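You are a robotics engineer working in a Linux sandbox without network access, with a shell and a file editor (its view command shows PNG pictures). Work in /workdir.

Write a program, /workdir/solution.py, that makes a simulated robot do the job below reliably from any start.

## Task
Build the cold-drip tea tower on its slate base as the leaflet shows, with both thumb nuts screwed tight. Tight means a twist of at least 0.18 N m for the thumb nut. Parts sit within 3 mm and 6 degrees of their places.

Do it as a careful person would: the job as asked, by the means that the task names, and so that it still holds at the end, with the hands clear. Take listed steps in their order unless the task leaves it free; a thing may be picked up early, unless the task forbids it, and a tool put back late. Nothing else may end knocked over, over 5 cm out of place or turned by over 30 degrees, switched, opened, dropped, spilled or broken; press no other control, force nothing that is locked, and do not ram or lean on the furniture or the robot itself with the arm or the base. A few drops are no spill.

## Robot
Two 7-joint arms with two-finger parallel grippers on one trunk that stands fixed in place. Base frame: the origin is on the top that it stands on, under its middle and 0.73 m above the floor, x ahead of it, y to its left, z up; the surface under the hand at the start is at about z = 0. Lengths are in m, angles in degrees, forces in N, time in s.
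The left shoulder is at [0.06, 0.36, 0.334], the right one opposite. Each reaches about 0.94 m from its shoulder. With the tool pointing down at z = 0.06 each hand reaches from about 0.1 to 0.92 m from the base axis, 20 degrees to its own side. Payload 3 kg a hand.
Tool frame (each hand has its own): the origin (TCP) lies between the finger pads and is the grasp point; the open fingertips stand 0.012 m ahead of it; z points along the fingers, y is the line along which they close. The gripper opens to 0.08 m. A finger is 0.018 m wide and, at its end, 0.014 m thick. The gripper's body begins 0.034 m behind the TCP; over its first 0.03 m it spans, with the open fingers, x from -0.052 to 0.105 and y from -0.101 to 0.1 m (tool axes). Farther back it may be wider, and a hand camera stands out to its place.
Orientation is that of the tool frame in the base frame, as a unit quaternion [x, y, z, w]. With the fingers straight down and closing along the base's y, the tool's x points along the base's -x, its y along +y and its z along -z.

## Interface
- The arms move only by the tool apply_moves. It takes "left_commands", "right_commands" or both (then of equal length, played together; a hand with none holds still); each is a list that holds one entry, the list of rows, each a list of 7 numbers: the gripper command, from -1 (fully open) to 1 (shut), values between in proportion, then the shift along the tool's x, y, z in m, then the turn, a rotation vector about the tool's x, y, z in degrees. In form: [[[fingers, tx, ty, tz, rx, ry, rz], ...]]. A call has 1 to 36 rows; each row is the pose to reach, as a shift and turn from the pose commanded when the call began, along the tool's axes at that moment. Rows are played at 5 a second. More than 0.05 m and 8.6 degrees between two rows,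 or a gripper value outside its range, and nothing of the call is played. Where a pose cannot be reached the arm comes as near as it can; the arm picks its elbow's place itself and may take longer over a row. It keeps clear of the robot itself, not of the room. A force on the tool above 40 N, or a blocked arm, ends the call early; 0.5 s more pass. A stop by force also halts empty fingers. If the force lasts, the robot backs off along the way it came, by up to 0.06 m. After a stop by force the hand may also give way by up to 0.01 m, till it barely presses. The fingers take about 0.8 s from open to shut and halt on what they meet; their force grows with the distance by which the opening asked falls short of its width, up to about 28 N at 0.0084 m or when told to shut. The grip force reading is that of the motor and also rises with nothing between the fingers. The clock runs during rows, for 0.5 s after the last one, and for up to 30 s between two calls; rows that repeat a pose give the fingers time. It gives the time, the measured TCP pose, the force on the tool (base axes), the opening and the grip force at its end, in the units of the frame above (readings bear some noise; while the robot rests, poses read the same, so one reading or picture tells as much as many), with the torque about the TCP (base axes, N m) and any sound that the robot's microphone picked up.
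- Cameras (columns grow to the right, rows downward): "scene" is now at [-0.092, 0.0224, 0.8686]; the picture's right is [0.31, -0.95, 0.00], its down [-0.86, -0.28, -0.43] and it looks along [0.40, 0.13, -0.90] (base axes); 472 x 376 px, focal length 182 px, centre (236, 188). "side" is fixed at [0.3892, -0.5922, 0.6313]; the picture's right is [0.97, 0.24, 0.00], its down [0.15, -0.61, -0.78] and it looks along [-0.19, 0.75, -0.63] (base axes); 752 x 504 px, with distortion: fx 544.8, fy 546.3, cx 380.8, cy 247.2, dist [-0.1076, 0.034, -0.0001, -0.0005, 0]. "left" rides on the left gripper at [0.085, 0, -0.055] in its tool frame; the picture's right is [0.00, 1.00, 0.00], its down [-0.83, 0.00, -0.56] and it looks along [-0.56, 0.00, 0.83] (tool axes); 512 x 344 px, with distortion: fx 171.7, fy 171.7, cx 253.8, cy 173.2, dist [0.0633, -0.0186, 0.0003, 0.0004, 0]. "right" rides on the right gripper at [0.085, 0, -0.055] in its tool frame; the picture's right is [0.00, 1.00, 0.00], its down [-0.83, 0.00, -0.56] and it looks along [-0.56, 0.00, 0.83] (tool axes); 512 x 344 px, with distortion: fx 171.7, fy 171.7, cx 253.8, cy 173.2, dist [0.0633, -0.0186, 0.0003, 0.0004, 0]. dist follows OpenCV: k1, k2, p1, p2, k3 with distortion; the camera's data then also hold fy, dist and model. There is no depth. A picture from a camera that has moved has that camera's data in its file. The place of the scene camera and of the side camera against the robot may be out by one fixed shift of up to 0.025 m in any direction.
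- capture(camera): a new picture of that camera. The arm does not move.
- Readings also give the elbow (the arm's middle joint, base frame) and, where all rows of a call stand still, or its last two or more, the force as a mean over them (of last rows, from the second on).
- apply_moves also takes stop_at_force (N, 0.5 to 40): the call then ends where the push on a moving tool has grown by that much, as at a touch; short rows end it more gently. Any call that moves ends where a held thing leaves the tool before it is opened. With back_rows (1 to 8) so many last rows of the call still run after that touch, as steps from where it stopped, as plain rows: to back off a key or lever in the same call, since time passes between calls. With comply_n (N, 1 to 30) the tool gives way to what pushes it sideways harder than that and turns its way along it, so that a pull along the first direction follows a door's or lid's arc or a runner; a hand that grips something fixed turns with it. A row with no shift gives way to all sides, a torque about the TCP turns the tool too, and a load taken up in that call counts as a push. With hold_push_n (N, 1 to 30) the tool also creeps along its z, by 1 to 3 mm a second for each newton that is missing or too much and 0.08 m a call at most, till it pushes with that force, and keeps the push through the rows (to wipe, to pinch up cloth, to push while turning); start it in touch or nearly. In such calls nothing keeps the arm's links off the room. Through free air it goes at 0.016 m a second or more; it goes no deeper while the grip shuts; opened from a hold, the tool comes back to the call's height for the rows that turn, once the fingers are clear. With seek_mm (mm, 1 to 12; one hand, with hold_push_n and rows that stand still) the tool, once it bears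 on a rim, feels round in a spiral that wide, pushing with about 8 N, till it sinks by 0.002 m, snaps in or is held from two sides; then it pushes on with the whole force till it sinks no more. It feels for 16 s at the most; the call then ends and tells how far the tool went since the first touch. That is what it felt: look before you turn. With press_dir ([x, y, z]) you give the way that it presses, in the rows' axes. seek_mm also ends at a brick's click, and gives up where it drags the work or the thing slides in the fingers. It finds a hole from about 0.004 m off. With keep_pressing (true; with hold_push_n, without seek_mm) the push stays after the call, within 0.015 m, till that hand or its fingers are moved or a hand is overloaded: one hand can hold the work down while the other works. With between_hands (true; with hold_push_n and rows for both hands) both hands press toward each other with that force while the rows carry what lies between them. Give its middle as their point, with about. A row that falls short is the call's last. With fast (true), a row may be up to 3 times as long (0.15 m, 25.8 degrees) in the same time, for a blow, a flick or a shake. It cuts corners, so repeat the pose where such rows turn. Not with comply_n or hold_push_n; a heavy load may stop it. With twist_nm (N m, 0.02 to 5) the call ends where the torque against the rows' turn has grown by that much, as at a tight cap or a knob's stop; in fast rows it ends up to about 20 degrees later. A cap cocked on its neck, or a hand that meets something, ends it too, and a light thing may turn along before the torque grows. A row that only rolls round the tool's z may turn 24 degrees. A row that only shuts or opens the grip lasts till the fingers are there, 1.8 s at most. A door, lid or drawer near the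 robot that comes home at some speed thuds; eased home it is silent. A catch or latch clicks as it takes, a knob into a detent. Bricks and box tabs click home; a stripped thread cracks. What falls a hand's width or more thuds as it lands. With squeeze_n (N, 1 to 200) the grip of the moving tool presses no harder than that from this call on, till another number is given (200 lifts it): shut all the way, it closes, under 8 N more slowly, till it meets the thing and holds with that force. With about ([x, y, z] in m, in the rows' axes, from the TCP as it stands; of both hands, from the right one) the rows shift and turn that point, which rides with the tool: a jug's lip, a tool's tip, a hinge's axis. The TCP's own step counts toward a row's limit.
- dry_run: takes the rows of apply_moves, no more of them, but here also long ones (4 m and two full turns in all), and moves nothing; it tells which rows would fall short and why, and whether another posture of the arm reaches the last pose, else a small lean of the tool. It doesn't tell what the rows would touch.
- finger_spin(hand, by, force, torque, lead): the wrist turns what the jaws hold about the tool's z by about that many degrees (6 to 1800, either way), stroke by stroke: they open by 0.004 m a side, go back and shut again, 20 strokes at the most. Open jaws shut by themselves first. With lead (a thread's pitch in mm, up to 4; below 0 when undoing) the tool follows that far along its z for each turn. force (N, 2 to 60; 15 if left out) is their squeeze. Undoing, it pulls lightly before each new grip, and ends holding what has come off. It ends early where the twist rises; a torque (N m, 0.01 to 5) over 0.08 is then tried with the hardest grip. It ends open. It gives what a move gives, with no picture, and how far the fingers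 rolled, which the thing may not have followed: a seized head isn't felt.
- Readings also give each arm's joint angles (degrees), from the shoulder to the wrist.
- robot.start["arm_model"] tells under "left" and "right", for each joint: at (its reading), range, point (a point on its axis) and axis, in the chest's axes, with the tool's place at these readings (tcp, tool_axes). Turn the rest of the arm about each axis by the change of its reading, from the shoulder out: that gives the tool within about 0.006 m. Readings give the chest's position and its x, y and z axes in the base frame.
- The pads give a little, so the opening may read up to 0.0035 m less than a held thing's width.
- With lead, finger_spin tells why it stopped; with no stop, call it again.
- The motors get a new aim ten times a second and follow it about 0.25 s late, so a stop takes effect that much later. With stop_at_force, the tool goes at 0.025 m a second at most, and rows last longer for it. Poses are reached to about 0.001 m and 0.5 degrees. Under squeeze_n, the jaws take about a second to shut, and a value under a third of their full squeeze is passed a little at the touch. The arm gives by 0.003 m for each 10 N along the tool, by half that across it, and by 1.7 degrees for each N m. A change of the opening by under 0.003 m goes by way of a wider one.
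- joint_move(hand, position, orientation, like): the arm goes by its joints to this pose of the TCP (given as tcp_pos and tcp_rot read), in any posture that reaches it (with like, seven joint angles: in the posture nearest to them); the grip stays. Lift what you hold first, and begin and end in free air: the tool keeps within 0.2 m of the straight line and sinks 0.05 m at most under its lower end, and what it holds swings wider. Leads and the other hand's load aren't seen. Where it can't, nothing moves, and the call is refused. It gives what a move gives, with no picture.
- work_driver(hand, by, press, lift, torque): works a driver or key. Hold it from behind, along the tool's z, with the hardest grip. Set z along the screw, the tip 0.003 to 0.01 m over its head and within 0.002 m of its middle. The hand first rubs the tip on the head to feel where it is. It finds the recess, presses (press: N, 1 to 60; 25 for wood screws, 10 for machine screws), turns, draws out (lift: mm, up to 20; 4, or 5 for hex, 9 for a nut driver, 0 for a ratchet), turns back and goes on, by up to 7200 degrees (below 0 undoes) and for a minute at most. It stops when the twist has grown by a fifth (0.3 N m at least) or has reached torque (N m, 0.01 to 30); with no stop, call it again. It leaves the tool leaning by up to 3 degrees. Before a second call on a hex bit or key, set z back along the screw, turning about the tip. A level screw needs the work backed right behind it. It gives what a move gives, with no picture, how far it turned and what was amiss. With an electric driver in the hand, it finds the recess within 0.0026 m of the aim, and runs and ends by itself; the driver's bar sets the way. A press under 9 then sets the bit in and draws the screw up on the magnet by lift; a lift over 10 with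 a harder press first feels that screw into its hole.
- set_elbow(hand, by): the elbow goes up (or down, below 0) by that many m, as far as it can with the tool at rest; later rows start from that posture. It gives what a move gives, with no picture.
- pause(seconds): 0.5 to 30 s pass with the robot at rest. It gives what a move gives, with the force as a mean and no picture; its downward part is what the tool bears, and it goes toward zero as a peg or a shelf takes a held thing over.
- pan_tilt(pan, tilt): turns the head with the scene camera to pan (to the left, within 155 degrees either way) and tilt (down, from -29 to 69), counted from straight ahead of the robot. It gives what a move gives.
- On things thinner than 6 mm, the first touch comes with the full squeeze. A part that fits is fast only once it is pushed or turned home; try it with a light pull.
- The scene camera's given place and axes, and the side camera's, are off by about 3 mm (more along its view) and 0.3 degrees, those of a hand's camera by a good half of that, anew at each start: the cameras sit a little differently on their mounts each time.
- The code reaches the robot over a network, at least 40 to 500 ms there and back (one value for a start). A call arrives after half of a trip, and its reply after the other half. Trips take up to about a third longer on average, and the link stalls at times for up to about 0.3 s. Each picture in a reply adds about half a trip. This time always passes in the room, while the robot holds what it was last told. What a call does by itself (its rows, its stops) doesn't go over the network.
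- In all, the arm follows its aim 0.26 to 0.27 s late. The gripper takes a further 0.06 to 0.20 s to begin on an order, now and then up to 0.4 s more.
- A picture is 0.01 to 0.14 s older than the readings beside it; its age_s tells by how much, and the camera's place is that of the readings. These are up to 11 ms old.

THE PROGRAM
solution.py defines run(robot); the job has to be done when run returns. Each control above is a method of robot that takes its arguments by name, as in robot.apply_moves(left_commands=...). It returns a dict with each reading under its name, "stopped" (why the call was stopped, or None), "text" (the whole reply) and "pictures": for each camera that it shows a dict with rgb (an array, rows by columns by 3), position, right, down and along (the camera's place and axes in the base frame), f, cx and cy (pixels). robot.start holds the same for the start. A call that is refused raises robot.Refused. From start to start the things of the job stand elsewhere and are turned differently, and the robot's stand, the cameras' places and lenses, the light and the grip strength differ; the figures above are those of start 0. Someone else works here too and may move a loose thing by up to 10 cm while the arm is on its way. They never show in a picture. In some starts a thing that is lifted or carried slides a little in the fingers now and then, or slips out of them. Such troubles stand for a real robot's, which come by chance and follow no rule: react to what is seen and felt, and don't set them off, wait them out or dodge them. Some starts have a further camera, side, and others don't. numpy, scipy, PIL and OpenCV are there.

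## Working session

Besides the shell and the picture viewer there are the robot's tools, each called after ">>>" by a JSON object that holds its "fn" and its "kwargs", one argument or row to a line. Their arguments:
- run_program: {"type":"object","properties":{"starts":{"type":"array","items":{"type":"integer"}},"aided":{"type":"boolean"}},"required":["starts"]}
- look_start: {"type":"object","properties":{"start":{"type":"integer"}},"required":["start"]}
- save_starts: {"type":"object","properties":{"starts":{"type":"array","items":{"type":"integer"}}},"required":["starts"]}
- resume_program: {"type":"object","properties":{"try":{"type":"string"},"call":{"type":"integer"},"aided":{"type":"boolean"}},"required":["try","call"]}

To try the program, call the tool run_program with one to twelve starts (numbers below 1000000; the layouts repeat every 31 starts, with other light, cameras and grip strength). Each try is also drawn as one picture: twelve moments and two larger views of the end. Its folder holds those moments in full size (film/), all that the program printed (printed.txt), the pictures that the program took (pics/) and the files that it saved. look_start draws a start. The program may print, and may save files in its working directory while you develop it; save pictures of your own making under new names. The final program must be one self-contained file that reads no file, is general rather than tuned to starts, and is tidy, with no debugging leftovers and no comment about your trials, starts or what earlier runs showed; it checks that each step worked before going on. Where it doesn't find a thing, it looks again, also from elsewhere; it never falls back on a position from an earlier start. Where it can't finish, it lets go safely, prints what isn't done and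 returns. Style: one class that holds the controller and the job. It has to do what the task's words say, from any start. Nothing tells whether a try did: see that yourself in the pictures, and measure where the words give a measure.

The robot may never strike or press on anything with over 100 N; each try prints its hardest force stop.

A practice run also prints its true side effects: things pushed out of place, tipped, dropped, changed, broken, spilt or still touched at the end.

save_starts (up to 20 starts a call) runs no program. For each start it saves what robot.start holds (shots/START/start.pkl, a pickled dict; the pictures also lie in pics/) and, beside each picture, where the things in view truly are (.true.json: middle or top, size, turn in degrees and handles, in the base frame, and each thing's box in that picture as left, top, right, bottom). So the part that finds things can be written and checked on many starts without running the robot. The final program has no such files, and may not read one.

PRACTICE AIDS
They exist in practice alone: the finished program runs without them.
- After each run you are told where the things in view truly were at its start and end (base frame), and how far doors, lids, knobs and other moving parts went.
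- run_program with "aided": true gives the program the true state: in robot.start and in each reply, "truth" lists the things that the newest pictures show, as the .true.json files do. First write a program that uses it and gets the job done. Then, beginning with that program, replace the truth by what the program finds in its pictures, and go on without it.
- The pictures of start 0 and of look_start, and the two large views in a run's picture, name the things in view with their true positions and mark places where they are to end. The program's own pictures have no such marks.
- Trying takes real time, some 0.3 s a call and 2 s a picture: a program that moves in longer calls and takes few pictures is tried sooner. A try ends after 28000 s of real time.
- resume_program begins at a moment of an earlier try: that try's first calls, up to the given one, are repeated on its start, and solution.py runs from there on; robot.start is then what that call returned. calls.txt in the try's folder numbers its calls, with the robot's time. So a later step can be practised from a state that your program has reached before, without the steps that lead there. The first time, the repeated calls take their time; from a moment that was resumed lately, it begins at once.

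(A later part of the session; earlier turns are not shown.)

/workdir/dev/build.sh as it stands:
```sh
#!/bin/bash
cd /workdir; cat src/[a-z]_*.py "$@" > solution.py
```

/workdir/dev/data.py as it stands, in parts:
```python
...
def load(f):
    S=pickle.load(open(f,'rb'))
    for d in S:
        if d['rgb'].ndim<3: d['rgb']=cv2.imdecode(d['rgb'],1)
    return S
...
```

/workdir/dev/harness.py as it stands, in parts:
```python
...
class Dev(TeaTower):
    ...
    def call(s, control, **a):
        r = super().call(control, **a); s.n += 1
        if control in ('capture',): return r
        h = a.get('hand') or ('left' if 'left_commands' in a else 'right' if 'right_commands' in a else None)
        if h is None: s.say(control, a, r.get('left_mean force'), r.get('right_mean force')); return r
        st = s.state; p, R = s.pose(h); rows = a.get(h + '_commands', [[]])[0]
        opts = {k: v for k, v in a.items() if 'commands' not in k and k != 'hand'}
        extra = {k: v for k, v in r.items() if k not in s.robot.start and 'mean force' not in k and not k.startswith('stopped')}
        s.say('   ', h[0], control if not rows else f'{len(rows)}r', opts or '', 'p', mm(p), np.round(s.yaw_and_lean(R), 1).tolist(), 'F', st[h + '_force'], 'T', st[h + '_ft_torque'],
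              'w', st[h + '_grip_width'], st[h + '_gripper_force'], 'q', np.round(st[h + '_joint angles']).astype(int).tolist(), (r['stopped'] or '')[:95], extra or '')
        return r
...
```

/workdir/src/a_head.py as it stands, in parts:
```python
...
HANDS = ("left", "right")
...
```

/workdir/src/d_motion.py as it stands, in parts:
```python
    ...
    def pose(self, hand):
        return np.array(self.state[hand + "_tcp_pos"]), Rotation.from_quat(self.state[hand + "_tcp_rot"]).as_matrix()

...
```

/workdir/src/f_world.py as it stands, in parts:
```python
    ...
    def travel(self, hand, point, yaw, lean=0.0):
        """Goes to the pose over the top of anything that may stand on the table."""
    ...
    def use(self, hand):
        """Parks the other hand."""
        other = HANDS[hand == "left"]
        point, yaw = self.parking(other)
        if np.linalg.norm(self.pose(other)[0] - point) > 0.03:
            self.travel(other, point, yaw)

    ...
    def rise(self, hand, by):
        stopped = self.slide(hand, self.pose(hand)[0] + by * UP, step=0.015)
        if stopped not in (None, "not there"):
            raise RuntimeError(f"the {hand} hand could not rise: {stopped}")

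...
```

```bash
cd /workdir && for s in 28 27 11 0; do echo "=== $s"; grep -v -E "^ +File|^    |Traceback" runs/009_start$s/log.txt | tail -14 | cut -c1-250; done; grep -h -E "STOCK|CAL" runs/009_*/log.txt | cut -c1-500
```

```text
=== 28
  99  215.2 FIND lid True moved [-79.2, 51.2] err [-0.1, -0.8] z [0.0, 0.027] tilt 0
 100  217.9     l 9r  p [335.4, 6.4, 54.9] [-119.2, 0.1] F [0.3, 0.1, 0.5] T [-0.01, -0.02, 0.01] w 0.0362 0.0 q [48, 18, 3, 146, -4, 16, -64]  {"left joints allow a turn about the tool's z of": [190.0, -230.0]}
 101  218.9     l 2r  p [335.4, 6.3, 56.2] [-119.2, -0.1] F [0.0, 0.3, 0.2] T [-0.01, 0.01, -0.01] w 0.0362 0.1 q [48, 18, 4, 146, -4, 16, -64]  {"left joints allow a turn about the tool's z of": [190.0, -230.0]}
 102  220.0     l 2r  p [336.8, 5.9, 55.0] [-119.2, -0.1] F [-1.1, 0.4, -0.4] T [0.02, -0.03, -0.02] w 0.0362 0.0 q [48, 18, 4, 146, -4, 16, -64]  {"left joints allow a turn about the tool's z of": [190.0, -230.0]}
 103  221.0     l 2r  p [335.4, 6.4, 56.3] [-119.2, -0.1] F [0.3, -0.1, 0.3] T [0.02, 0.01, -0.01] w 0.0362 0.0 q [48, 18, 4, 146, -4, 16, -64]  {"left joints allow a turn about the tool's z of": [190.0, -230.0]}
 104  221.0 PIC 27 left main
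 104  221.0 FIND lid True moved [0.6, -1.0] err [0.5, -1.8] z [0.0, 0.027] tilt 0
 105  222.9     l 5r  p [335.3, 6.7, 126.5] [-119.2, 0.1] F [0.5, 1.4, -0.4] T [0.02, -0.01, -0.02] w 0.0362 0.0 q [46, 6, 6, 148, -1, 27, -66]  {"left joints allow a turn about the tool's z of": [140.0, -190.0]}
 106  228.2     l 23r  p [336.2, 5.2, 125.3] [-0.0, -0.0] F [0.0, 0.1, -0.2] T [-0.02, -0.02, -0.03] w 0.0362 0.0 q [54, 6, -2, 147, 0, 26, 52]  {"left joints allow a turn about the tool's z of": [260.0, -70.0]}
 107  228.2 PIC 28 left main
 107  228.2 FIND lid True moved [1.4, 0.6] err [1.9, -1.1] z [0.0, 0.027] tilt 0
 108  229.7     l 6r  p [336.4, 5.3, 101.1] [-0.1, 0.0] F [-0.1, 0.0, 0.3] T [0.06, 0.0, -0.01] w 0.0362 0.0 q [54, 10, -2, 147, 1, 23, 51] stopped in row 4 (left hand): the force on the tool passed its limit at 40 N (the readings are  {"left joints 
RuntimeError: the left hand was held up: stopped in row 4 (left hand): the force on the tool passed its limit at 40 N (the readings are from after the stop); the commanded pose is now the measured one

=== 27
  19   49.6 PIC 5 right view_from
  19   49.6 STOCK missing [] leaflet [ 0.6387  0.1998 -2.9621] base [  0.2627   0.2371 172.1582] [('yoke', [417.5, 436.7]), ('drip valve', [474.1, -55.8]), ('pillar', [214.0, 395.3]), ('pillar', [466.3, 195.8]), ('leaf chamber', [273.0, 590.9]), ('ca
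  20   63.6     r 15r  p [293.7, 225.4, 233.4] [-19.0, 10.2] F [0.2, 0.6, 0.7] T [0.01, 0.0, 0.0] w 0.0799 0.1 q [28, 26, 42, 106, -9, 55, 91]  {"right joints allow a turn about the tool's z of": [30.0, -330.0]}
  21   63.6 PIC 6 right view_from
  22   67.4     r 15r  p [304.0, 265.3, 185.8] [51.4, -0.0] F [-0.7, 0.7, 0.7] T [0.01, -0.02, -0.03] w 0.0799 0.1 q [31, 40, 45, 97, -32, 58, 36]  {"right joints allow a turn about the tool's z of": [90.0, -260.0]}
  23   69.0     r set_elbow {'by': 0.2} p [303.9, 265.3, 186.2] [51.3, -0.0] F [-0.7, -0.5, 0.3] T [-0.02, 0.0, 0.03] w 0.0799 0.1 q [59, 31, 11, 98, -8, 52, 22]  {'right hand out of reach, approached as far as the arm can': 'row 1'}
  24   69.0 PIC 7 right view_from
  25   77.3     r 36r  p [161.7, -45.6, 228.6] [176.8, 8.5] F [-0.3, 0.4, -0.1] T [-0.03, 0.01, -0.02] w 0.0799 0.0 q [80, -31, -6, 166, -16, 44, -90]  {"right joints allow a turn about the tool's z of": [260.0, -150.0]}
  26   80.7     r 16r  p [225.8, 183.6, 229.9] [-158.7, 10.1] F [0.2, -0.3, -0.1] T [0.02, -0.04, -0.06] w 0.0799 0.0 q [85, 8, -10, 126, -10, 40, -119]  {'right hand out of reach, approached as far as the arm can': 'row 14 (row 14: the arm would mee
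  27   81.6     r set_elbow {'by': 0.2} p [225.9, 183.3, 230.1] [-158.7, 10.1] F [0.6, -0.3, 0.7] T [0.0, 0.0, 0.01] w 0.0799 0.0 q [85, 8, -10, 126, -10, 40, -119]  {'right hand out of reach, approached as far as the arm can': 'row 1'}
  28   82.4     r 4r  p [225.9, 183.3, 230.1] [-158.7, 10.1] F [0.2, 0.3, 0.2] T [0.03, 0.02, -0.01] w 0.0799 0.1 q [85, 8, -10, 126, -10, 40, -119]  {'right hand out of reach, approached as far as the arm can': 'row 1 (row 1: the arm would meet the 
  29   83.3     r set_elbow {'by': 0.2} p [225.9, 183.3, 230.0] [-158.7, 10.1] F [0.4, -0.7, 0.0] T [-0.03, 0.03, -0.01] w 0.0799 0.0 q [85, 8, -10, 126, -10, 40, -119]  {'right hand out of reach, approached as far as the arm can': 'row 1'}
RuntimeError: the right hand did not get through: not there

=== 11
  54  142.5     l 2r  p [503.9, 236.4, 44.7] [89.5, -0.2] F [0.5, -0.3, -0.4] T [0.0, 0.0, -0.01] w 0.0334 0.0 q [15, 21, 0, 143, -1, 16, 106]  {"left joints allow a turn about the tool's z of": [360.0, -60.0]}
  55  143.7     l 2r  p [503.6, 236.4, 44.6] [90.0, -0.1] F [0.2, 0.1, 0.1] T [0.02, -0.02, 0.01] w 0.0334 0.1 q [16, 21, 0, 144, -1, 15, 106]  {"left joints allow a turn about the tool's z of": [360.0, -60.0]}
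  56  144.8     l 2r  p [503.8, 236.4, 44.6] [90.0, -0.1] F [0.5, -0.3, 0.0] T [0.02, 0.01, 0.01] w 0.0334 0.0 q [15, 21, 0, 143, -1, 16, 106]  {"left joints allow a turn about the tool's z of": [360.0, -60.0]}
  57  144.8 PIC 17 left main
  57  144.8 FIND yoke True moved [0.2, 0.1] err [-1.3, 0.4] 0.3 z [0.0, 0.014] tilt 0
  58  146.9     l 5r  p [503.2, 236.0, 113.9] [90.0, -0.2] F [0.0, -0.1, 0.2] T [0.01, -0.02, -0.02] w 0.0334 0.0 q [16, 9, 0, 145, 0, 26, 106]  {"left joints allow a turn about the tool's z of": [360.0, -10.0]}
  59  157.0     l 36r  p [319.2, -66.3, 141.8] [-104.5, 0.1] F [-0.1, -0.4, -0.1] T [0.01, -0.02, 0.01] w 0.0734 0.0 q [20, 13, 37, 138, -15, 33, -35]  {"left joints allow a turn about the tool's z of": [200.0, -160.0]}
  60  163.7     l 30r  p [71.5, -182.4, 132.0] [120.6, 0.1] F [0.0, -0.5, -0.6] T [0.0, 0.01, 0.0] w 0.0734 0.0 q [31, 32, 57, 127, -41, 43, -123]  {"left joints allow a turn about the tool's z of": [100.0, -270.0]}
  61  165.2     l set_elbow {'by': 0.2} p [71.6, -182.6, 132.2] [120.6, 0.1] F [0.8, -0.7, 0.2] T [0.02, -0.01, 0.01] w 0.0734 0.0 q [52, 21, 36, 128, -21, 36, -136]  {'left hand out of reach, approached as far as the arm can': 'row 1'}
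  62  165.2 PIC 18 left main
  62  165.2 FIND drip valve True moved [0.4, 0.7] err [-1.8, 0.3] z [0.0, 0.04] tilt 0
  63  166.8     l 6r  p [71.8, -181.9, 102.5] [120.1, 0.1] F [0.3, -0.4, 1.1] T [-0.02, 0.03, -0.01] w 0.0734 0.0 q [54, 25, 33, 128, -26, 33, -133]  {'left hand out of reach, approached as far as the arm can': "row 3 (row 3: the arm would meet the r
RuntimeError: the left hand was held up: not there

=== 0
 209  443.1 PIC 51 right main
 209  443.1 FIND water globe True moved [1.3, -1.8] err [0.7, -1.4] z [0.0, 0.074] tilt 0
 210  445.3     r 5r  p [473.8, 121.4, 175.9] [120.4, -0.1] F [0.1, 0.4, -0.6] T [-0.02, -0.02, -0.03] w 0.0716 0.0 q [60, 26, -11, 108, 7, 47, -75]  {"right joints allow a turn about the tool's z of": [220.0, -170.0]}
 211  449.7     r 18r  p [475.7, 120.8, 174.7] [-150.2, 0.1] F [0.4, 0.1, -0.7] T [0.01, 0.0, -0.01] w 0.0716 0.2 q [46, 26, 4, 108, -2, 47, -159]  {"right joints allow a turn about the tool's z of": [310.0, -80.0]}
 212  449.7 PIC 52 right main
 212  449.7 FIND water globe True moved [0.2, 0.9] err [0.9, -0.4] z [0.0, 0.074] tilt 0
 213  452.1     r 6r  p [476.1, 121.4, 105.1] [-150.1, -0.1] F [0.1, 0.1, -0.8] T [0.01, 0.01, 0.0] w 0.0716 0.1 q [47, 33, 3, 108, -2, 40, -159]  {"right joints allow a turn about the tool's z of": [310.0, -80.0]}
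 214  452.1 PIC 53 right main
 214  452.1 FIND water globe True moved [0.0, -0.0] err [0.9, -0.5] z [0.0, 0.074] tilt 0
 215  454.2     r 5r  p [475.2, 120.9, 175.2] [-150.1, -0.1] F [-0.1, 0.1, -0.3] T [-0.02, 0.01, 0.0] w 0.0716 0.1 q [46, 26, 4, 108, -2, 47, -159]  {"right joints allow a turn about the tool's z of": [310.0, -80.0]}
 216  457.1     r set_elbow {'by': 0.2} p [475.3, 121.1, 175.2] [-150.1, 0.0] F [0.7, -0.9, -0.2] T [0.0, 0.0, 0.01] w 0.0716 0.0 q [46, 26, 4, 107, -2, 47, -159]  {'right hand out of reach, approached as far as the arm can': 'row 1'}
 217  460.0     r set_elbow {'by': 0.2} p [475.3, 121.1, 175.2] [-150.1, 0.0] F [0.1, -0.8, -0.1] T [-0.02, 0.07, 0.02] w 0.0716 0.1 q [46, 26, 4, 107, -2, 47, -159]  {'right hand out of reach, approached as far as the arm can': 'row 1'}
RuntimeError: the right hand did not get through: no way

  19   50.6 STOCK missing [] leaflet [ 0.6447  0.1701 -2.3259] base [0.3137 0.1514 3.2387] [('yoke', [408.0, 312.7]), ('drip valve', [320.4, -1.1]), ('pillar', [486.3, 234.9]), ('pillar', [322.1, -96.7]), ('leaf chamber', [211.5, 353.8]), ('carafe', [396.1, 427.1]), ('water globe', [476.1, 122.9]), ('lid', [434.6, -156.6]), ('filter', [96.2, 70.6]), ('thumb nut', [158.0, 199.4]), ('thumb nut', [182.4, -153.4])]
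  27   79.0 CAL right [-0.2, -1.7, 0.4, 0.1, -0.9, 1.0] err [1.0, -0.9] 0.5 z [0.0, 0.139] tilt 0
  37  112.9 CAL left [-1.5, 0.5, -2.9, -1.2, -3.4, 0.5] err [1.2, 0.2] 0.3 z [0.0, 0.139] tilt 0
  18   47.6 STOCK missing [] leaflet [ 0.6402 -0.0796 -0.2777] base [ 0.3236 -0.0698 89.9303] [('yoke', [471.8, 235.2]), ('drip valve', [70.8, -180.4]), ('pillar', [446.0, -195.0]), ('pillar', [315.5, 271.0]), ('leaf chamber', [111.2, 125.9]), ('carafe', [195.1, -170.8]), ('water globe', [480.9, -60.1]), ('lid', [397.5, -402.5]), ('filter', [297.8, -309.8]), ('thumb nut', [439.5, 41.1]), ('thumb nut', [-71.4, -232.5])]
  25   74.2 CAL right [0.2, 1.3, -2.1, 2.2, 3.6, -0.7] err [-0.2, 1.1] 0.1 z [0.0, 0.139] tilt 0
  34  105.3 CAL left [0.4, 1.3, -2.8, -2.3, -1.0, -1.4] err [-1.2, 0.3] -0.0 z [0.0, 0.139] tilt 0
  18   43.8 STOCK missing [] leaflet [0.6328 0.0196 0.6799] base [ 0.2392 -0.0379 -4.0351] [('yoke', [462.7, 172.1]), ('drip valve', [175.5, -277.5]), ('pillar', [499.1, -355.4]), ('pillar', [333.0, 188.7]), ('leaf chamber', [187.9, 106.3]), ('carafe', [348.2, 320.7]), ('water globe', [170.1, -182.6]), ('lid', [470.8, -19.4]), ('filter', [419.1, -294.8]), ('thumb nut', [265.3, 323.9]), ('thumb nut', [633.2, 596.0])]
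  25   69.1 CAL right [-0.6, -0.1, 1.7, -0.9, -2.4, -0.9] err [0.8, -0.5] -0.4 z [0.0, 0.139] tilt 0
  34   98.4 CAL left [-0.0, -1.7, -2.9, -0.0, -0.5, -0.4] err [0.4, 0.6] -0.3 z [0.0, 0.139] tilt 0
  19   49.6 STOCK missing [] leaflet [ 0.6387  0.1998 -2.9621] base [  0.2627   0.2371 172.1582] [('yoke', [417.5, 436.7]), ('drip valve', [474.1, -55.8]), ('pillar', [214.0, 395.3]), ('pillar', [466.3, 195.8]), ('leaf chamber', [273.0, 590.9]), ('carafe', [210.7, 499.8]), ('water globe', [455.5, 31.3]), ('lid', [354.6, -195.3]), ('filter', [316.5, 32.1]), ('thumb nut', [225.7, 34.1]), ('thumb nut', [336.0, 429.1])]
    super().calibrate(hand); s.say('CAL', hand, mm(s.mount[hand]), s.err('base', s.base))
  19   50.2 STOCK missing [] leaflet [0.6446 0.1898 0.7656] base [ 0.3236  0.173  91.4532] [('yoke', [475.1, 427.8]), ('drip valve', [464.3, 94.8]), ('pillar', [193.3, 203.3]), ('pillar', [372.4, 346.5]), ('leaf chamber', [360.6, 529.2]), ('carafe', [88.7, 534.2]), ('water globe', [219.9, -3.7]), ('lid', [415.2, -45.3]), ('filter', [128.7, 109.9]), ('thumb nut', [438.3, 206.3]), ('thumb nut', [332.0, -54.0])]
  26   75.2 CAL right [0.1, -3.5, 0.7, -1.0, -0.6, 1.5] err [0.1, -0.8] 0.7 z [0.0, 0.139] tilt 0
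  36  107.9 CAL left [0.7, -0.4, 1.4, 0.4, -0.7, -0.9] err [0.9, -0.8] 0.4 z [0.0, 0.139] tilt 0
  18   52.0 STOCK missing [] leaflet [ 0.6376  0.0095 -0.0025] base [ 0.2345 -0.0406 18.4244] [('yoke', [474.5, 210.7]), ('drip valve', [369.7, -259.6]), ('pillar', [211.8, -170.6]), ('pillar', [151.5, 206.4]), ('leaf chamber', [318.1, 356.1]), ('carafe', [281.5, 196.7]), ('water globe', [415.2, -58.1]), ('lid', [278.0, -278.3]), ('filter', [427.6, -168.3]), ('thumb nut', [429.3, 61.6]), ('thumb nut', [-73.3, -183.3])]
  25   80.1 CAL right [-1.5, 0.9, 5.4, -1.0, -3.4, 0.2] err [1.3, -0.3] 0.4 z [0.0, 0.139] tilt 0
  35  114.9 CAL left [-1.3, 1.4, 0.9, 1.4, -1.8, 1.1] err [0.3, 0.4] 0.5 z [0.0, 0.139] tilt 0
```

View /workdir/runs/009_start28/film.png

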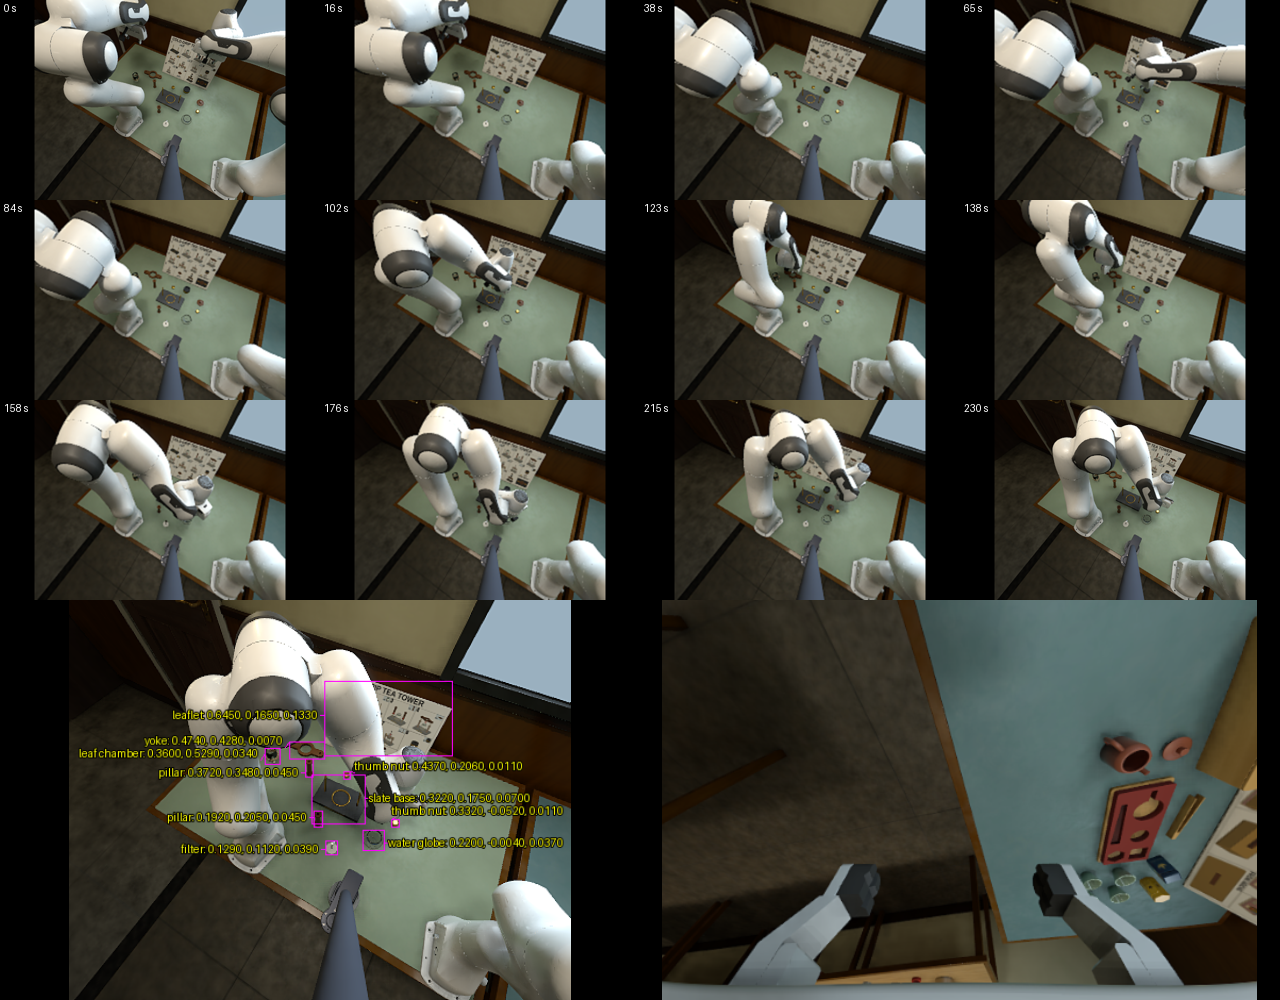

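```bash
cd /workdir && grep -h -o "'row [0-9]* (row[^}]*\|\"row [0-9]* (row[^}]*" runs/009_*/log.txt | cut -c1-420 | sort | uniq -c; sed -i "s/if k not in s.robot.start and 'mean force' not in k/if k not in s.robot.start and 'joints allow' not in k and 'mean force' not in k/" dev/harness.py; grep -E "^ +[0-9]+ +[0-9.]+ +[lr] [0-9]+r" runs/009_start4/log.txt | sed -n 30,100p | sed -E 's/F \[.*q /q /; s/\{.*//' | cut -c1-150
```

```text
      1 "row 3 (row 3: the arm would meet the robot's body; short by 0.012 m and 0.0 degrees)", "left joints allow a turn about the tool's z of": [80.0, -10.0]
      1 'row 1 (row 1: the arm would meet the other arm; short by 0.007 m and 0.0 degrees)', "right joints allow a turn about the tool's z of": [0.0, -10.0]
      1 'row 14 (row 14: the arm would meet the other arm; short by 0.015 m and 0.0 degrees)', "right joints allow a turn about the tool's z of": [0.0, -10.0]
  48  142.5     l 2r  p [443.2, 208.9, 45.2] [-90.6, 0.0] q [8, 17, 10, 152, -17, 11, -57]  
  49  143.8     l 2r  p [443.6, 208.8, 44.3] [-90.6, 0.4] q [8, 17, 10, 152, -17, 12, -57]  
  51  146.4     l 5r  p [442.8, 209.7, 114.9] [-90.6, 0.4] q [2, 3, 19, 154, -4, 23, -66]  
  52  151.7     l 22r  p [474.6, 175.6, 113.7] [0.1, 0.0] q [7, 9, 16, 146, -5, 25, 28]  
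  54  154.5     l 6r  p [477.5, 175.7, 45.1] [0.2, 0.2] q [11, 21, 10, 144, -14, 16, 34]  
  55  155.8     l 2r  p [475.0, 177.7, 44.3] [0.2, -0.3] q [11, 21, 10, 145, -14, 15, 34]  
  56  157.2     l 2r  p [476.3, 176.6, 44.3] [0.2, 0.2] q [11, 21, 10, 144, -14, 16, 34]  
  57  158.5     l 2r  p [476.3, 176.5, 44.4] [0.2, -0.1] q [11, 21, 10, 144, -14, 15, 34]  
  59  161.1     l 5r  p [475.7, 176.3, 114.8] [0.2, -0.2] q [7, 9, 16, 146, -6, 25, 28]  
  60  169.3     l 36r  p [376.3, -249.3, 140.8] [154.8, -0.2] q [25, 49, 47, 92, -40, 58, -120]  
  61  171.2     l 5r  p [369.4, -259.5, 131.8] [149.9, 0.1] q [26, 50, 47, 91, -42, 58, -124]  
  64  175.9     l 6r  p [370.4, -260.2, 61.3] [149.9, -0.1] q [50, 47, 15, 91, -16, 44, -137]  
  65  177.2     l 2r  p [370.8, -258.1, 62.0] [149.9, 0.6] q [50, 47, 15, 92, -17, 43, -137]  
  66  178.5     l 2r  p [369.6, -258.4, 61.8] [150.2, -0.4] q [50, 47, 16, 91, -16, 44, -137]  
  67  179.8     l 2r  p [369.7, -259.3, 63.0] [150.2, -0.1] q [50, 47, 15, 91, -16, 44, -137]  
  69  182.5     l 5r  p [370.9, -258.8, 133.4] [150.2, -0.1] q [48, 40, 18, 92, -15, 50, -138]  
  70  187.1     l 18r  p [369.0, -258.1, 130.9] [-120.2, -0.1] q [62, 38, 2, 93, -1, 48, -56]  
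  72  189.8     l 6r  p [370.0, -260.1, 62.0] [-120.3, -0.1] q [62, 46, 2, 91, -2, 43, -56]  
  73  191.2     l 2r  p [369.7, -258.9, 62.0] [-119.7, -0.1] q [62, 46, 2, 92, -2, 43, -55]  
  74  192.5     l 2r  p [370.8, -258.9, 61.9] [-119.7, 0.1] q [62, 46, 2, 92, -2, 42, -55]  
  75  193.8     l 2r  p [370.8, -258.9, 61.9] [-120.2, 0.1] q [62, 46, 2, 92, -2, 42, -55]  
  77  196.5     l 5r  p [372.5, -259.1, 131.1] [-120.2, 0.1] q [63, 39, 1, 92, -1, 49, -56]  
  78  202.1     l 23r  p [368.7, -259.4, 132.9] [-0.1, 0.3] q [80, 40, -20, 92, 16, 50, 54]  
  80  204.9     l 6r  p [370.3, -258.4, 62.1] [-0.1, -0.2] q [79, 48, -18, 91, 19, 44, 52]  
  81  206.2     l 2r  p [370.3, -259.4, 62.0] [-0.1, -0.2] q [79, 48, -18, 91, 19, 44, 52]  
  82  207.5     l 2r  p [371.5, -259.4, 61.9] [0.5, 0.3] q [79, 48, -18, 91, 20, 45, 52]  
  83  208.8     l 2r  p [370.8, -258.0, 61.5] [-0.3, -0.0] q [79, 48, -18, 92, 20, 44, 52]  
  85  211.6     l 5r  p [369.5, -258.8, 132.9] [-0.3, -0.0] q [80, 40, -20, 93, 17, 50, 54]  
  86  221.0     l 36r  p [223.9, -112.6, 175.5] [-168.9, 0.1] q [79, 6, -8, 137, 1, 37, -99]  
  87  225.5     l 18r  p [212.8, -170.5, 189.2] [120.3, -0.1] q [74, 12, 0, 126, 0, 42, -166]  
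  89  228.3     l 6r  p [212.7, -170.8, 121.2] [120.3, 0.0] q [76, 20, -2, 127, 1, 33, -167]  
  90  229.6     l 2r  p [212.4, -169.8, 119.1] [119.7, -0.1] q [76, 20, -2, 127, 1, 33, -167]  
  91  231.0     l 2r  p [212.5, -169.8, 119.2] [120.3, -0.1] q [76, 20, -2, 127, 1, 33, -167]  
  92  232.3     l 2r  p [212.7, -170.9, 120.3] [120.3, -0.1] q [76, 20, -2, 127, 1, 33, -167]  
  94  235.0     l 5r  p [213.3, -170.0, 190.2] [119.7, 0.4] q [75, 12, -1, 126, 0, 42, -167]  
  95  243.4     l 36r  p [213.5, -170.6, 213.5] [-119.9, 0.3] q [74, 10, 0, 125, 0, 46, -46]  
  96  244.9     l 3r  p [213.4, -169.4, 190.7] [-119.9, -0.1] q [74, 12, 0, 126, 0, 42, -46]  
  98  247.7     l 6r  p [211.0, -169.1, 118.1] [-119.9, -0.1] q [76, 20, -2, 127, 1, 33, -46]  
  99  249.0     l 2r  p [213.5, -171.4, 121.0] [-119.9, -0.1] q [75, 20, -2, 127, 1, 33, -46]  
 100  250.3     l 2r  p [213.4, -171.5, 119.9] [-120.4, 0.4] q [75, 20, -1, 126, 1, 34, -47]  
 101  251.7     l 2r  p [212.5, -171.2, 119.7] [-119.9, -0.3] q [75, 20, -1, 127, 2, 33, -47]  
 103  254.3     l 5r  p [211.6, -171.7, 191.6] [-119.9, -0.3] q [74, 12, 0, 126, 1, 42, -46]  
 104  262.6     l 36r  p [214.5, -172.2, 212.9] [0.0, -0.2] q [75, 10, -1, 125, 0, 45, 74]  
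 105  264.1     l 3r  p [211.9, -170.1, 189.6] [0.0, 0.2] q [74, 12, 0, 126, 1, 42, 74]  
 107  266.9     l 6r  p [213.3, -169.3, 120.7] [-0.0, -0.2] q [74, 20, 0, 127, 0, 33, 74]  
 108  268.2     l 2r  p [213.4, -170.5, 119.6] [0.0, -0.2] q [74, 20, 0, 127, 0, 34, 74]  
 109  269.6     l 2r  p [213.5, -170.9, 121.0] [0.0, 0.3] q [74, 20, 0, 127, 0, 33, 73]  
 110  270.9     l 2r  p [214.4, -171.0, 119.5] [-0.0, -0.2] q [74, 20, 0, 127, 0, 33, 74]  
 112  273.5     l 5r  p [214.4, -170.1, 189.2] [-0.0, -0.2] q [74, 12, 0, 126, 0, 42, 74]  
 113  281.6     l 36r  p [399.3, -70.6, 176.0] [139.9, -0.4] q [34, 14, 18, 127, -6, 41, -164]  
 114  283.8     l 6r  p [414.9, -58.1, 174.6] [120.0, 0.4] q [30, 14, 20, 127, -7, 40, -185]  
 116  286.6     l 6r  p [412.6, -57.6, 104.7] [120.0, -0.1] q [34, 22, 16, 128, -11, 32, -182]  
 117  287.9     l 2r  p [412.6, -57.7, 104.9] [120.0, -0.1] q [34, 22, 16, 128, -11, 32, -182]  
 119  290.5     l 5r  p [413.0, -57.5, 176.4] [120.0, -0.1] q [31, 13, 19, 127, -7, 40, -186]  
 120  296.0     l 23r  p [413.8, -60.0, 174.2] [-119.9, 0.2] q [46, 13, 4, 127, -2, 40, -69]  
 122  298.9     l 6r  p [412.2, -60.1, 104.7] [-119.9, 0.2] q [46, 21, 4, 128, -3, 31, -68]  
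 123  300.2     l 2r  p [414.2, -59.0, 105.2] [-120.2, -0.3] q [45, 21, 4, 128, -2, 31, -69]  
 124  301.6     l 2r  p [414.0, -60.3, 105.1] [-120.2, -0.0] q [46, 21, 4, 128, -3, 31, -68]  
 125  302.9     l 2r  p [413.3, -60.1, 104.9] [-120.3, 0.0] q [45, 22, 4, 127, -3, 32, -68]  
 127  305.5     l 5r  p [414.4, -58.6, 175.1] [-120.3, 0.0] q [44, 13, 6, 127, -2, 40, -69]  
 128  311.0     l 23r  p [412.6, -60.6, 175.1] [0.1, -0.1] q [59, 13, -9, 127, 3, 40, 48]  
 130  313.8     l 6r  p [412.4, -60.6, 104.3] [0.1, -0.1] q [58, 22, -7, 128, 5, 31, 47]  
 131  315.2     l 2r  p [414.2, -59.0, 105.6] [-0.3, 0.3] q [57, 22, -7, 127, 6, 32, 45]  
 132  316.5     l 2r  p [413.0, -60.2, 104.6] [-0.3, -0.1] q [58, 22, -7, 128, 5, 31, 46]  
 133  317.8     l 2r  p [413.0, -60.1, 104.6] [-0.3, -0.1] q [58, 22, -7, 128, 5, 31, 46]  
 135  320.4     l 5r  p [413.1, -59.5, 174.4] [0.1, -0.1] q [58, 13, -8, 127, 3, 40, 48]  
 136  328.6     l 36r  p [292.1, -261.9, 131.5] [139.5, -0.0] q [44, 38, 29, 100, -24, 48, -137]  
 137  330.7     l 6r  p [279.5, -277.5, 125.5] [120.3, 0.1] q [44, 41, 31, 97, -26, 49, -153]  
 140  334.8     l 6r  p [277.4, -276.9, 55.4] [119.9, 0.1] q [52, 46, 22, 96, -23, 42, -155]  
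 141  336.1     l 2r  p [278.7, -277.0, 55.5] [120.4, -0.4] q [52, 46, 22, 96, -23, 43, -155]  
 142  337.6     l 2r  p [277.8, -277.9, 55.6] [119.7, 0.3] q [52, 46, 21, 96, -24, 42, -155]  
```

```bash
cd /workdir && cat > dev/m_fine.py <<'E'
class Main(Dev):
    def main(s):
        import json
        h='left'; out=[]
        for hand in HANDS: s.rise(hand, max(0.36 - s.pose(hand)[0][2], 0))
        s.use(h)
        s.travel(h,np.array([.36,0.0,.25]),-40)
        p0,R0=s.pose(h); cmd=np.zeros(3)
        def rec(tag):
            p,R=s.pose(h); out.append((tag,s.state['t'],(cmd*1000).tolist(),(R0.T@(p-p0)*1000).tolist(),Rotation.from_matrix(R0.T@R).as_rotvec(degrees=True).tolist(),s.state[h+'_joint angles']))
        def step(d,n=1,rep=0,tag=''):
            d=np.array(d)/1000; rows=[[-1,*(d*min(i+1,n)/n).tolist(),0,0,0] for i in range(n+rep)]
            s.call('apply_moves',left_commands=[rows]); cmd[:]+=d; rec(tag)
        for _ in range(3): s.call('pause',seconds=.5); rec('pause')
        for ax in (0,1,2):
            for sg in (1,-1):
                for _ in range(8): step(np.eye(3)[ax]*.4*sg,tag='small')
        for ax in (0,1):
            for sg in (1,-1,1,-1):
                step(np.eye(3)[ax]*1.5*sg,tag='mid'); s.call('pause',seconds=1); rec('pause')
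        for _ in range(3): step((0,0,0),tag='null')
        for sg in (1,-1):
            for _ in range(8): step((0,0,4*sg),n=2,tag='vert')
        for ax in (0,1):
            for sg in (1,-1,1,-1):
                step(np.eye(3)[ax]*1.5*sg,n=6,tag='slow')
        for ax in (0,1):
            for sg in (1,-1):
                step(np.eye(3)[ax]*8*sg,n=4,tag='big'); s.call('pause',seconds=1); rec('pause')
        for amp in (2,2,1,1,3,3):
            rows=[[-1,*(amp/1000*(1-i/16)*np.array([np.cos(i*2.1),np.sin(i*2.1),0])).tolist(),0,0,0] for i in range(17)]
            step((3,3,0),n=2,tag='off'); step((-3,-3,0),n=2,tag='back')
            s.call('apply_moves',left_commands=[rows]); rec(f'dither{amp}')
        json.dump(out,open('fine.json','w'))
E
dev/build.sh dev/harness.py dev/m_fine.py
```

```text
(no output)
```

>>> {"fn": "run_program", "kwargs": {
  "starts": [4],
  "aided": true
}}

```text
start 4: the program ran to its end; ended at 193 s after 124 calls; force stops 0; side effects: none; picture: runs/010_start4/film.png
truly, at the start (base frame, m): slate base middle [0.235, -0.042, 0.07], turned -162.0 degrees; carafe middle [0.284, 0.195, 0.04], turned 60.0 degrees; pillar middle [0.152, 0.203, 0.045], turned -84.0 degrees; pillar middle [0.213, -0.172, 0.045], turned 152.0 degrees; yoke middle [0.475, 0.208, 0.007], turned -87.0 degrees; leaf chamber middle [0.319, 0.352, 0.034], turned 97.0 degrees; filter middle [0.43, -0.17, 0.039], turned 101.0 degrees; drip valve middle [0.37, -0.26, 0.02], turned 7.0 degrees; water globe middle [0.414, -0.061, 0.037], turned 96.0 degrees; globe lid middle [0.278, -0.278, 0.014], turned 162.0 degrees; thumb nut middle [0.429, 0.059, 0.011], turned -24.0 degrees; thumb nut middle [0.547, -0.278, 0.011], turned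 107.0 degrees; leaflet middle [0.639, -0.02, 0.133], turned -90.0 degrees
truly, at the end (base frame, m): slate base middle [0.235, -0.042, 0.07], turned -162.0 degrees; carafe middle [0.284, 0.195, 0.04], turned 60.0 degrees; pillar middle [0.152, 0.203, 0.045], turned -84.0 degrees; pillar middle [0.213, -0.172, 0.045], turned 152.0 degrees; yoke middle [0.475, 0.208, 0.007], turned -87.0 degrees; leaf chamber middle [0.319, 0.352, 0.034], turned 97.0 degrees; filter middle [0.43, -0.17, 0.039], turned 101.0 degrees; drip valve middle [0.37, -0.26, 0.02], turned 7.0 degrees; water globe middle [0.414, -0.061, 0.037], turned 96.0 degrees; globe lid middle [0.278, -0.278, 0.014], turned 162.0 degrees; thumb nut middle [0.429, 0.059, 0.011], turned -24.0 degrees; thumb nut middle [0.547, -0.278, 0.011], turned 107.0 degrees; leaflet middle [0.639, -0.02, 0.133], turned -90.0 degrees
built 0 cpu 0
```

```bash
cd /workdir && python - <<'E'
import json,numpy as np,glob
f=sorted(glob.glob('runs/*/fine.json'))[-1]
o=json.load(open(f)); q0=np.array(o[0][5])
for tag,t,c,p,r,q in o: print(f"{tag:7s}",' '.join(f'{x:5.1f}' for x in c),'| e',' '.join(f'{x:5.1f}' for x in np.array(p)-c),'|',' '.join(f'{x:5.2f}' for x in r))
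E
```

```text
pause     0.0   0.0   0.0 | e  -0.1  -0.1   0.0 |  0.00  0.00  0.00
pause     0.0   0.0   0.0 | e  -0.1  -0.1   0.1 |  0.00  0.00  0.00
pause     0.0   0.0   0.0 | e  -0.1  -0.1   0.1 |  0.00  0.00  0.00
small     0.4   0.0   0.0 | e   0.3   0.6   0.1 |  0.00  0.00  0.00
small     0.8   0.0   0.0 | e   0.7  -0.5   0.2 |  0.00  0.00  0.00
small     1.2   0.0   0.0 | e   1.3  -0.3   0.4 |  0.00 -0.00  0.04
small     1.6   0.0   0.0 | e   1.6  -0.5   0.4 |  0.00  0.00  0.00
small     2.0   0.0   0.0 | e   1.2  -0.3   0.6 |  0.00  0.00  0.00
small     2.4   0.0   0.0 | e   0.8  -0.3   0.6 |  0.00  0.00  0.00
small     2.8   0.0   0.0 | e   1.1  -0.9   0.7 |  0.00  0.00  0.00
small     3.2   0.0   0.0 | e   1.4  -0.1   0.5 |  0.00  0.00  0.00
small     2.8   0.0   0.0 | e   0.9  -0.9   1.8 |  0.00  0.00  0.00
small     2.4   0.0   0.0 | e   1.3  -0.9   1.7 |  0.00  0.00  0.00
small     2.0   0.0   0.0 | e   1.7  -0.9   1.7 |  0.00  0.00  0.00
small     1.6   0.0   0.0 | e   2.1  -0.9   1.7 |  0.00  0.00  0.00
small     1.2   0.0   0.0 | e   2.0  -0.1   1.8 |  0.00  0.00  0.00
small     0.8   0.0   0.0 | e   1.9  -0.8   1.9 |  0.00  0.00  0.00
small     0.4   0.0   0.0 | e   1.3   0.3   1.3 |  0.00  0.00  0.00
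small     0.0   0.0   0.0 | e   1.6   0.2   1.2 |  0.00  0.00  0.00
small     0.0   0.4   0.0 | e   1.6  -0.2   1.3 |  0.00  0.00  0.00
small     0.0   0.8   0.0 | e   1.6  -0.6   1.3 |  0.00  0.00  0.00
small     0.0   1.2   0.0 | e   1.6  -1.0   1.3 |  0.00  0.00  0.00
small     0.0   1.6   0.0 | e   1.6  -1.4   1.3 |  0.00  0.00  0.00
small     0.0   2.0   0.0 | e   1.6  -0.2   1.4 |  0.00  0.00  0.00
small     0.0   2.4   0.0 | e   1.6  -0.7   1.4 |  0.00  0.00  0.00
small     0.0   2.8   0.0 | e   1.6  -1.0   1.4 |  0.00  0.00  0.00
small     0.0   3.2   0.0 | e   1.6   0.0   1.6 |  0.00  0.00  0.00
small     0.0   2.8   0.0 | e   1.0  -0.6   1.5 |  0.00  0.00  0.00
small     0.0   2.4   0.0 | e   1.8  -0.9   1.4 |  0.00  0.00  0.00
small     0.0   2.0   0.0 | e   1.8  -0.3   1.5 |  0.00  0.00  0.00
small     0.0   1.6   0.0 | e   1.8   0.1   1.4 |  0.00  0.00  0.00
small     0.0   1.2   0.0 | e   1.8   0.4   1.4 |  0.00  0.00  0.00
small     0.0   0.8   0.0 | e   0.7  -0.1   1.6 |  0.00  0.00  0.00
small     0.0   0.4   0.0 | e   1.6  -0.4   1.7 |  0.00  0.00  0.00
small     0.0   0.0   0.0 | e   1.6   0.1   1.7 |  0.00  0.00  0.00
small     0.0   0.0   0.4 | e   1.5   0.1   1.3 |  0.00  0.00  0.00
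small     0.0   0.0   0.8 | e   1.6   0.1   0.9 |  0.00  0.00  0.00
small     0.0   0.0   1.2 | e   1.7   0.3   1.5 |  0.00  0.00  0.00
small     0.0   0.0   1.6 | e   1.7   0.3   1.0 |  0.00  0.00  0.00
small     0.0   0.0   2.0 | e   1.7   0.3   0.6 |  0.00  0.00  0.00
small     0.0   0.0   2.4 | e   1.7   0.2   1.3 |  0.00  0.00  0.00
small     0.0   0.0   2.8 | e   1.7   0.2   0.8 |  0.00  0.00  0.00
small     0.0   0.0   3.2 | e   1.7   0.2   0.4 |  0.00  0.00  0.00
small     0.0   0.0   2.8 | e   2.3  -0.7   1.1 |  0.00  0.00  0.00
small     0.0   0.0   2.4 | e   1.6   0.1   0.5 |  0.00  0.00  0.00
small     0.0   0.0   2.0 | e   1.6   0.1   0.9 |  0.00  0.00  0.00
small     0.0   0.0   1.6 | e   1.6   0.1   1.3 |  0.00  0.00  0.00
small     0.0   0.0   1.2 | e   1.6   0.1   1.7 |  0.00  0.00  0.00
small     0.0   0.0   0.8 | e   1.6   0.1   1.1 |  0.00  0.00  0.00
small     0.0   0.0   0.4 | e   1.6   0.1   1.6 |  0.00  0.00  0.00
small     0.0   0.0   0.0 | e   1.8   0.1   0.6 |  0.00  0.00  0.00
mid       1.5   0.0   0.0 | e   1.3  -0.7   1.4 |  0.00  0.00  0.00
pause     1.5   0.0   0.0 | e   1.3  -0.7   1.4 |  0.00  0.00  0.00
mid       0.0   0.0   0.0 | e   1.3  -0.5   1.1 |  0.00  0.00  0.00
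pause     0.0   0.0   0.0 | e   1.6  -0.3   1.0 |  0.00  0.00  0.00
mid       1.5   0.0   0.0 | e   1.0   0.5   1.3 |  0.00  0.00  0.00
pause     1.5   0.0   0.0 | e   0.9   0.4   1.3 |  0.00  0.00  0.00
mid       0.0   0.0   0.0 | e   1.4  -0.1   1.2 |  0.00  0.00  0.00
pause     0.0   0.0   0.0 | e   1.4  -0.1   1.2 |  0.00  0.00  0.00
mid       0.0   1.5   0.0 | e   1.3   0.0   1.2 |  0.00  0.00  0.00
pause     0.0   1.5   0.0 | e   1.3  -0.1   1.2 |  0.00  0.00  0.00
mid       0.0   0.0   0.0 | e   1.3  -0.0   1.1 |  0.00  0.00  0.00
pause     0.0   0.0   0.0 | e   1.3   0.1   1.1 |  0.00  0.00  0.00
mid       0.0   1.5   0.0 | e   1.5  -0.0   1.4 |  0.00  0.00  0.00
pause     0.0   1.5   0.0 | e   1.4  -0.1   1.4 |  0.00  0.00  0.00
mid       0.0   0.0   0.0 | e   1.3  -0.0   1.4 |  0.00  0.00  0.00
pause     0.0   0.0   0.0 | e   1.3  -0.0   1.4 |  0.00  0.00  0.00
null      0.0   0.0   0.0 | e   1.3  -0.0   1.4 |  0.00  0.00  0.00
null      0.0   0.0   0.0 | e   1.3  -0.0   1.4 |  0.00  0.00  0.00
null      0.0   0.0   0.0 | e   1.3  -0.0   1.4 |  0.00  0.00  0.00
vert      0.0   0.0   4.0 | e   1.1   0.1   1.3 |  0.00  0.00  0.00
vert      0.0   0.0   8.0 | e   1.2  -0.1   0.9 |  0.00  0.00  0.00
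vert      0.0   0.0  12.0 | e   1.2  -0.2   1.5 |  0.00  0.00  0.00
vert      0.0   0.0  16.0 | e   1.1   0.0   1.1 |  0.00  0.00  0.00
vert      0.0   0.0  20.0 | e   1.0   0.3   1.8 |  0.00  0.00  0.00
vert      0.0   0.0  24.0 | e   1.2  -0.5   1.5 |  0.00  0.00  0.00
vert      0.0   0.0  28.0 | e   1.8  -0.2   1.3 |  0.00  0.00  0.00
vert      0.0   0.0  32.0 | e   1.4  -0.8   1.1 |  0.00  0.00  0.00
vert      0.0   0.0  28.0 | e   1.2  -1.1   1.3 |  0.00  0.00  0.00
vert      0.0   0.0  24.0 | e   1.1  -0.9   1.6 |  0.00  0.00  0.00
vert      0.0   0.0  20.0 | e   1.4  -0.7   1.0 |  0.00  0.00  0.00
vert      0.0   0.0  16.0 | e   1.1  -0.2   0.8 |  0.00  0.00  0.00
vert      0.0   0.0  12.0 | e   2.0  -0.6   0.9 |  0.00  0.00  0.00
vert      0.0   0.0   8.0 | e   1.3   0.3   0.4 |  0.00  0.00  0.00
vert      0.0   0.0   4.0 | e   1.6  -0.8   0.4 |  0.00  0.00  0.00
vert      0.0   0.0   0.0 | e   1.5  -0.6   1.0 |  0.00  0.00  0.00
slow      1.5   0.0   0.0 | e   1.5  -0.5   1.1 |  0.00  0.00  0.00
slow      0.0   0.0   0.0 | e   1.5  -0.6   1.4 |  0.00  0.00  0.00
slow      1.5   0.0   0.0 | e   1.6  -0.6   1.2 |  0.00  0.00  0.00
slow      0.0   0.0   0.0 | e   1.3  -0.6   1.3 |  0.00  0.00  0.00
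slow      0.0   1.5   0.0 | e   1.3  -0.5   1.4 |  0.00  0.00  0.00
slow      0.0   0.0   0.0 | e   1.5  -0.5   1.7 |  0.00  0.00  0.00
slow      0.0   1.5   0.0 | e   2.6  -0.4   1.3 |  0.00  0.00  0.00
slow      0.0   0.0   0.0 | e   1.2  -0.2   1.7 |  0.00  0.00  0.00
big       8.0   0.0   0.0 | e   1.1  -0.8   1.5 |  0.00  0.00  0.00
pause     8.0   0.0   0.0 | e   1.0  -0.9   1.4 |  0.00  0.00  0.00
big       0.0   0.0   0.0 | e   1.4   0.1   1.7 |  0.00  0.00  0.00
pause     0.0   0.0   0.0 | e   1.4  -0.0   1.5 |  0.00  0.00  0.00
big       0.0   8.0   0.0 | e   1.2  -0.6   1.4 |  0.00  0.00  0.00
pause     0.0   8.0   0.0 | e   1.3  -0.6   1.4 |  0.00  0.00  0.00
big       0.0   0.0   0.0 | e   1.6  -0.1   2.0 |  0.00  0.00  0.00
pause     0.0   0.0   0.0 | e   1.6  -0.1   1.8 |  0.00  0.00  0.00
off       3.0   3.0   0.0 | e   1.3  -0.8   1.5 |  0.00  0.00  0.00
back      0.0   0.0   0.0 | e   1.8  -0.0   2.0 |  0.00  0.00  0.00
dither2   0.0   0.0   0.0 | e   1.2  -0.4   1.1 |  0.00  0.00  0.00
off       3.0   3.0   0.0 | e   1.4  -0.0   1.4 |  0.00  0.00  0.00
back      0.0   0.0   0.0 | e   1.4   0.6   2.2 |  0.00  0.00  0.00
dither2   0.0   0.0   0.0 | e   1.5   0.4   1.4 |  0.00  0.00  0.00
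off       3.0   3.0   0.0 | e   1.4  -0.1   1.3 |  0.00  0.00  0.00
back      0.0   0.0   0.0 | e   1.0  -0.3   2.2 |  0.00  0.00  0.00
dither1   0.0   0.0   0.0 | e   1.4  -0.6   1.6 |  0.00  0.00  0.00
off       3.0   3.0   0.0 | e   1.2  -1.3   1.4 |  0.00  0.00  0.00
back      0.0   0.0   0.0 | e   1.8  -0.8   1.6 |  0.00  0.00  0.00
dither1   0.0   0.0   0.0 | e   1.6  -0.6   1.7 |  0.00  0.00  0.00
off       3.0   3.0   0.0 | e   1.9  -1.3   1.0 |  0.00  0.00  0.00
back      0.0   0.0   0.0 | e   2.5  -0.4   1.8 |  0.00  0.00  0.00
dither3   0.0   0.0   0.0 | e   1.7   0.0   1.8 |  0.00  0.00  0.00
off       3.0   3.0   0.0 | e   1.3  -0.6   1.7 |  0.00  0.00  0.00
back      0.0   0.0   0.0 | e   2.0   0.0   1.8 |  0.00  0.00  0.00
dither3   0.0   0.0   0.0 | e   1.8  -0.5   1.6 |  0.00  0.00  0.00
```

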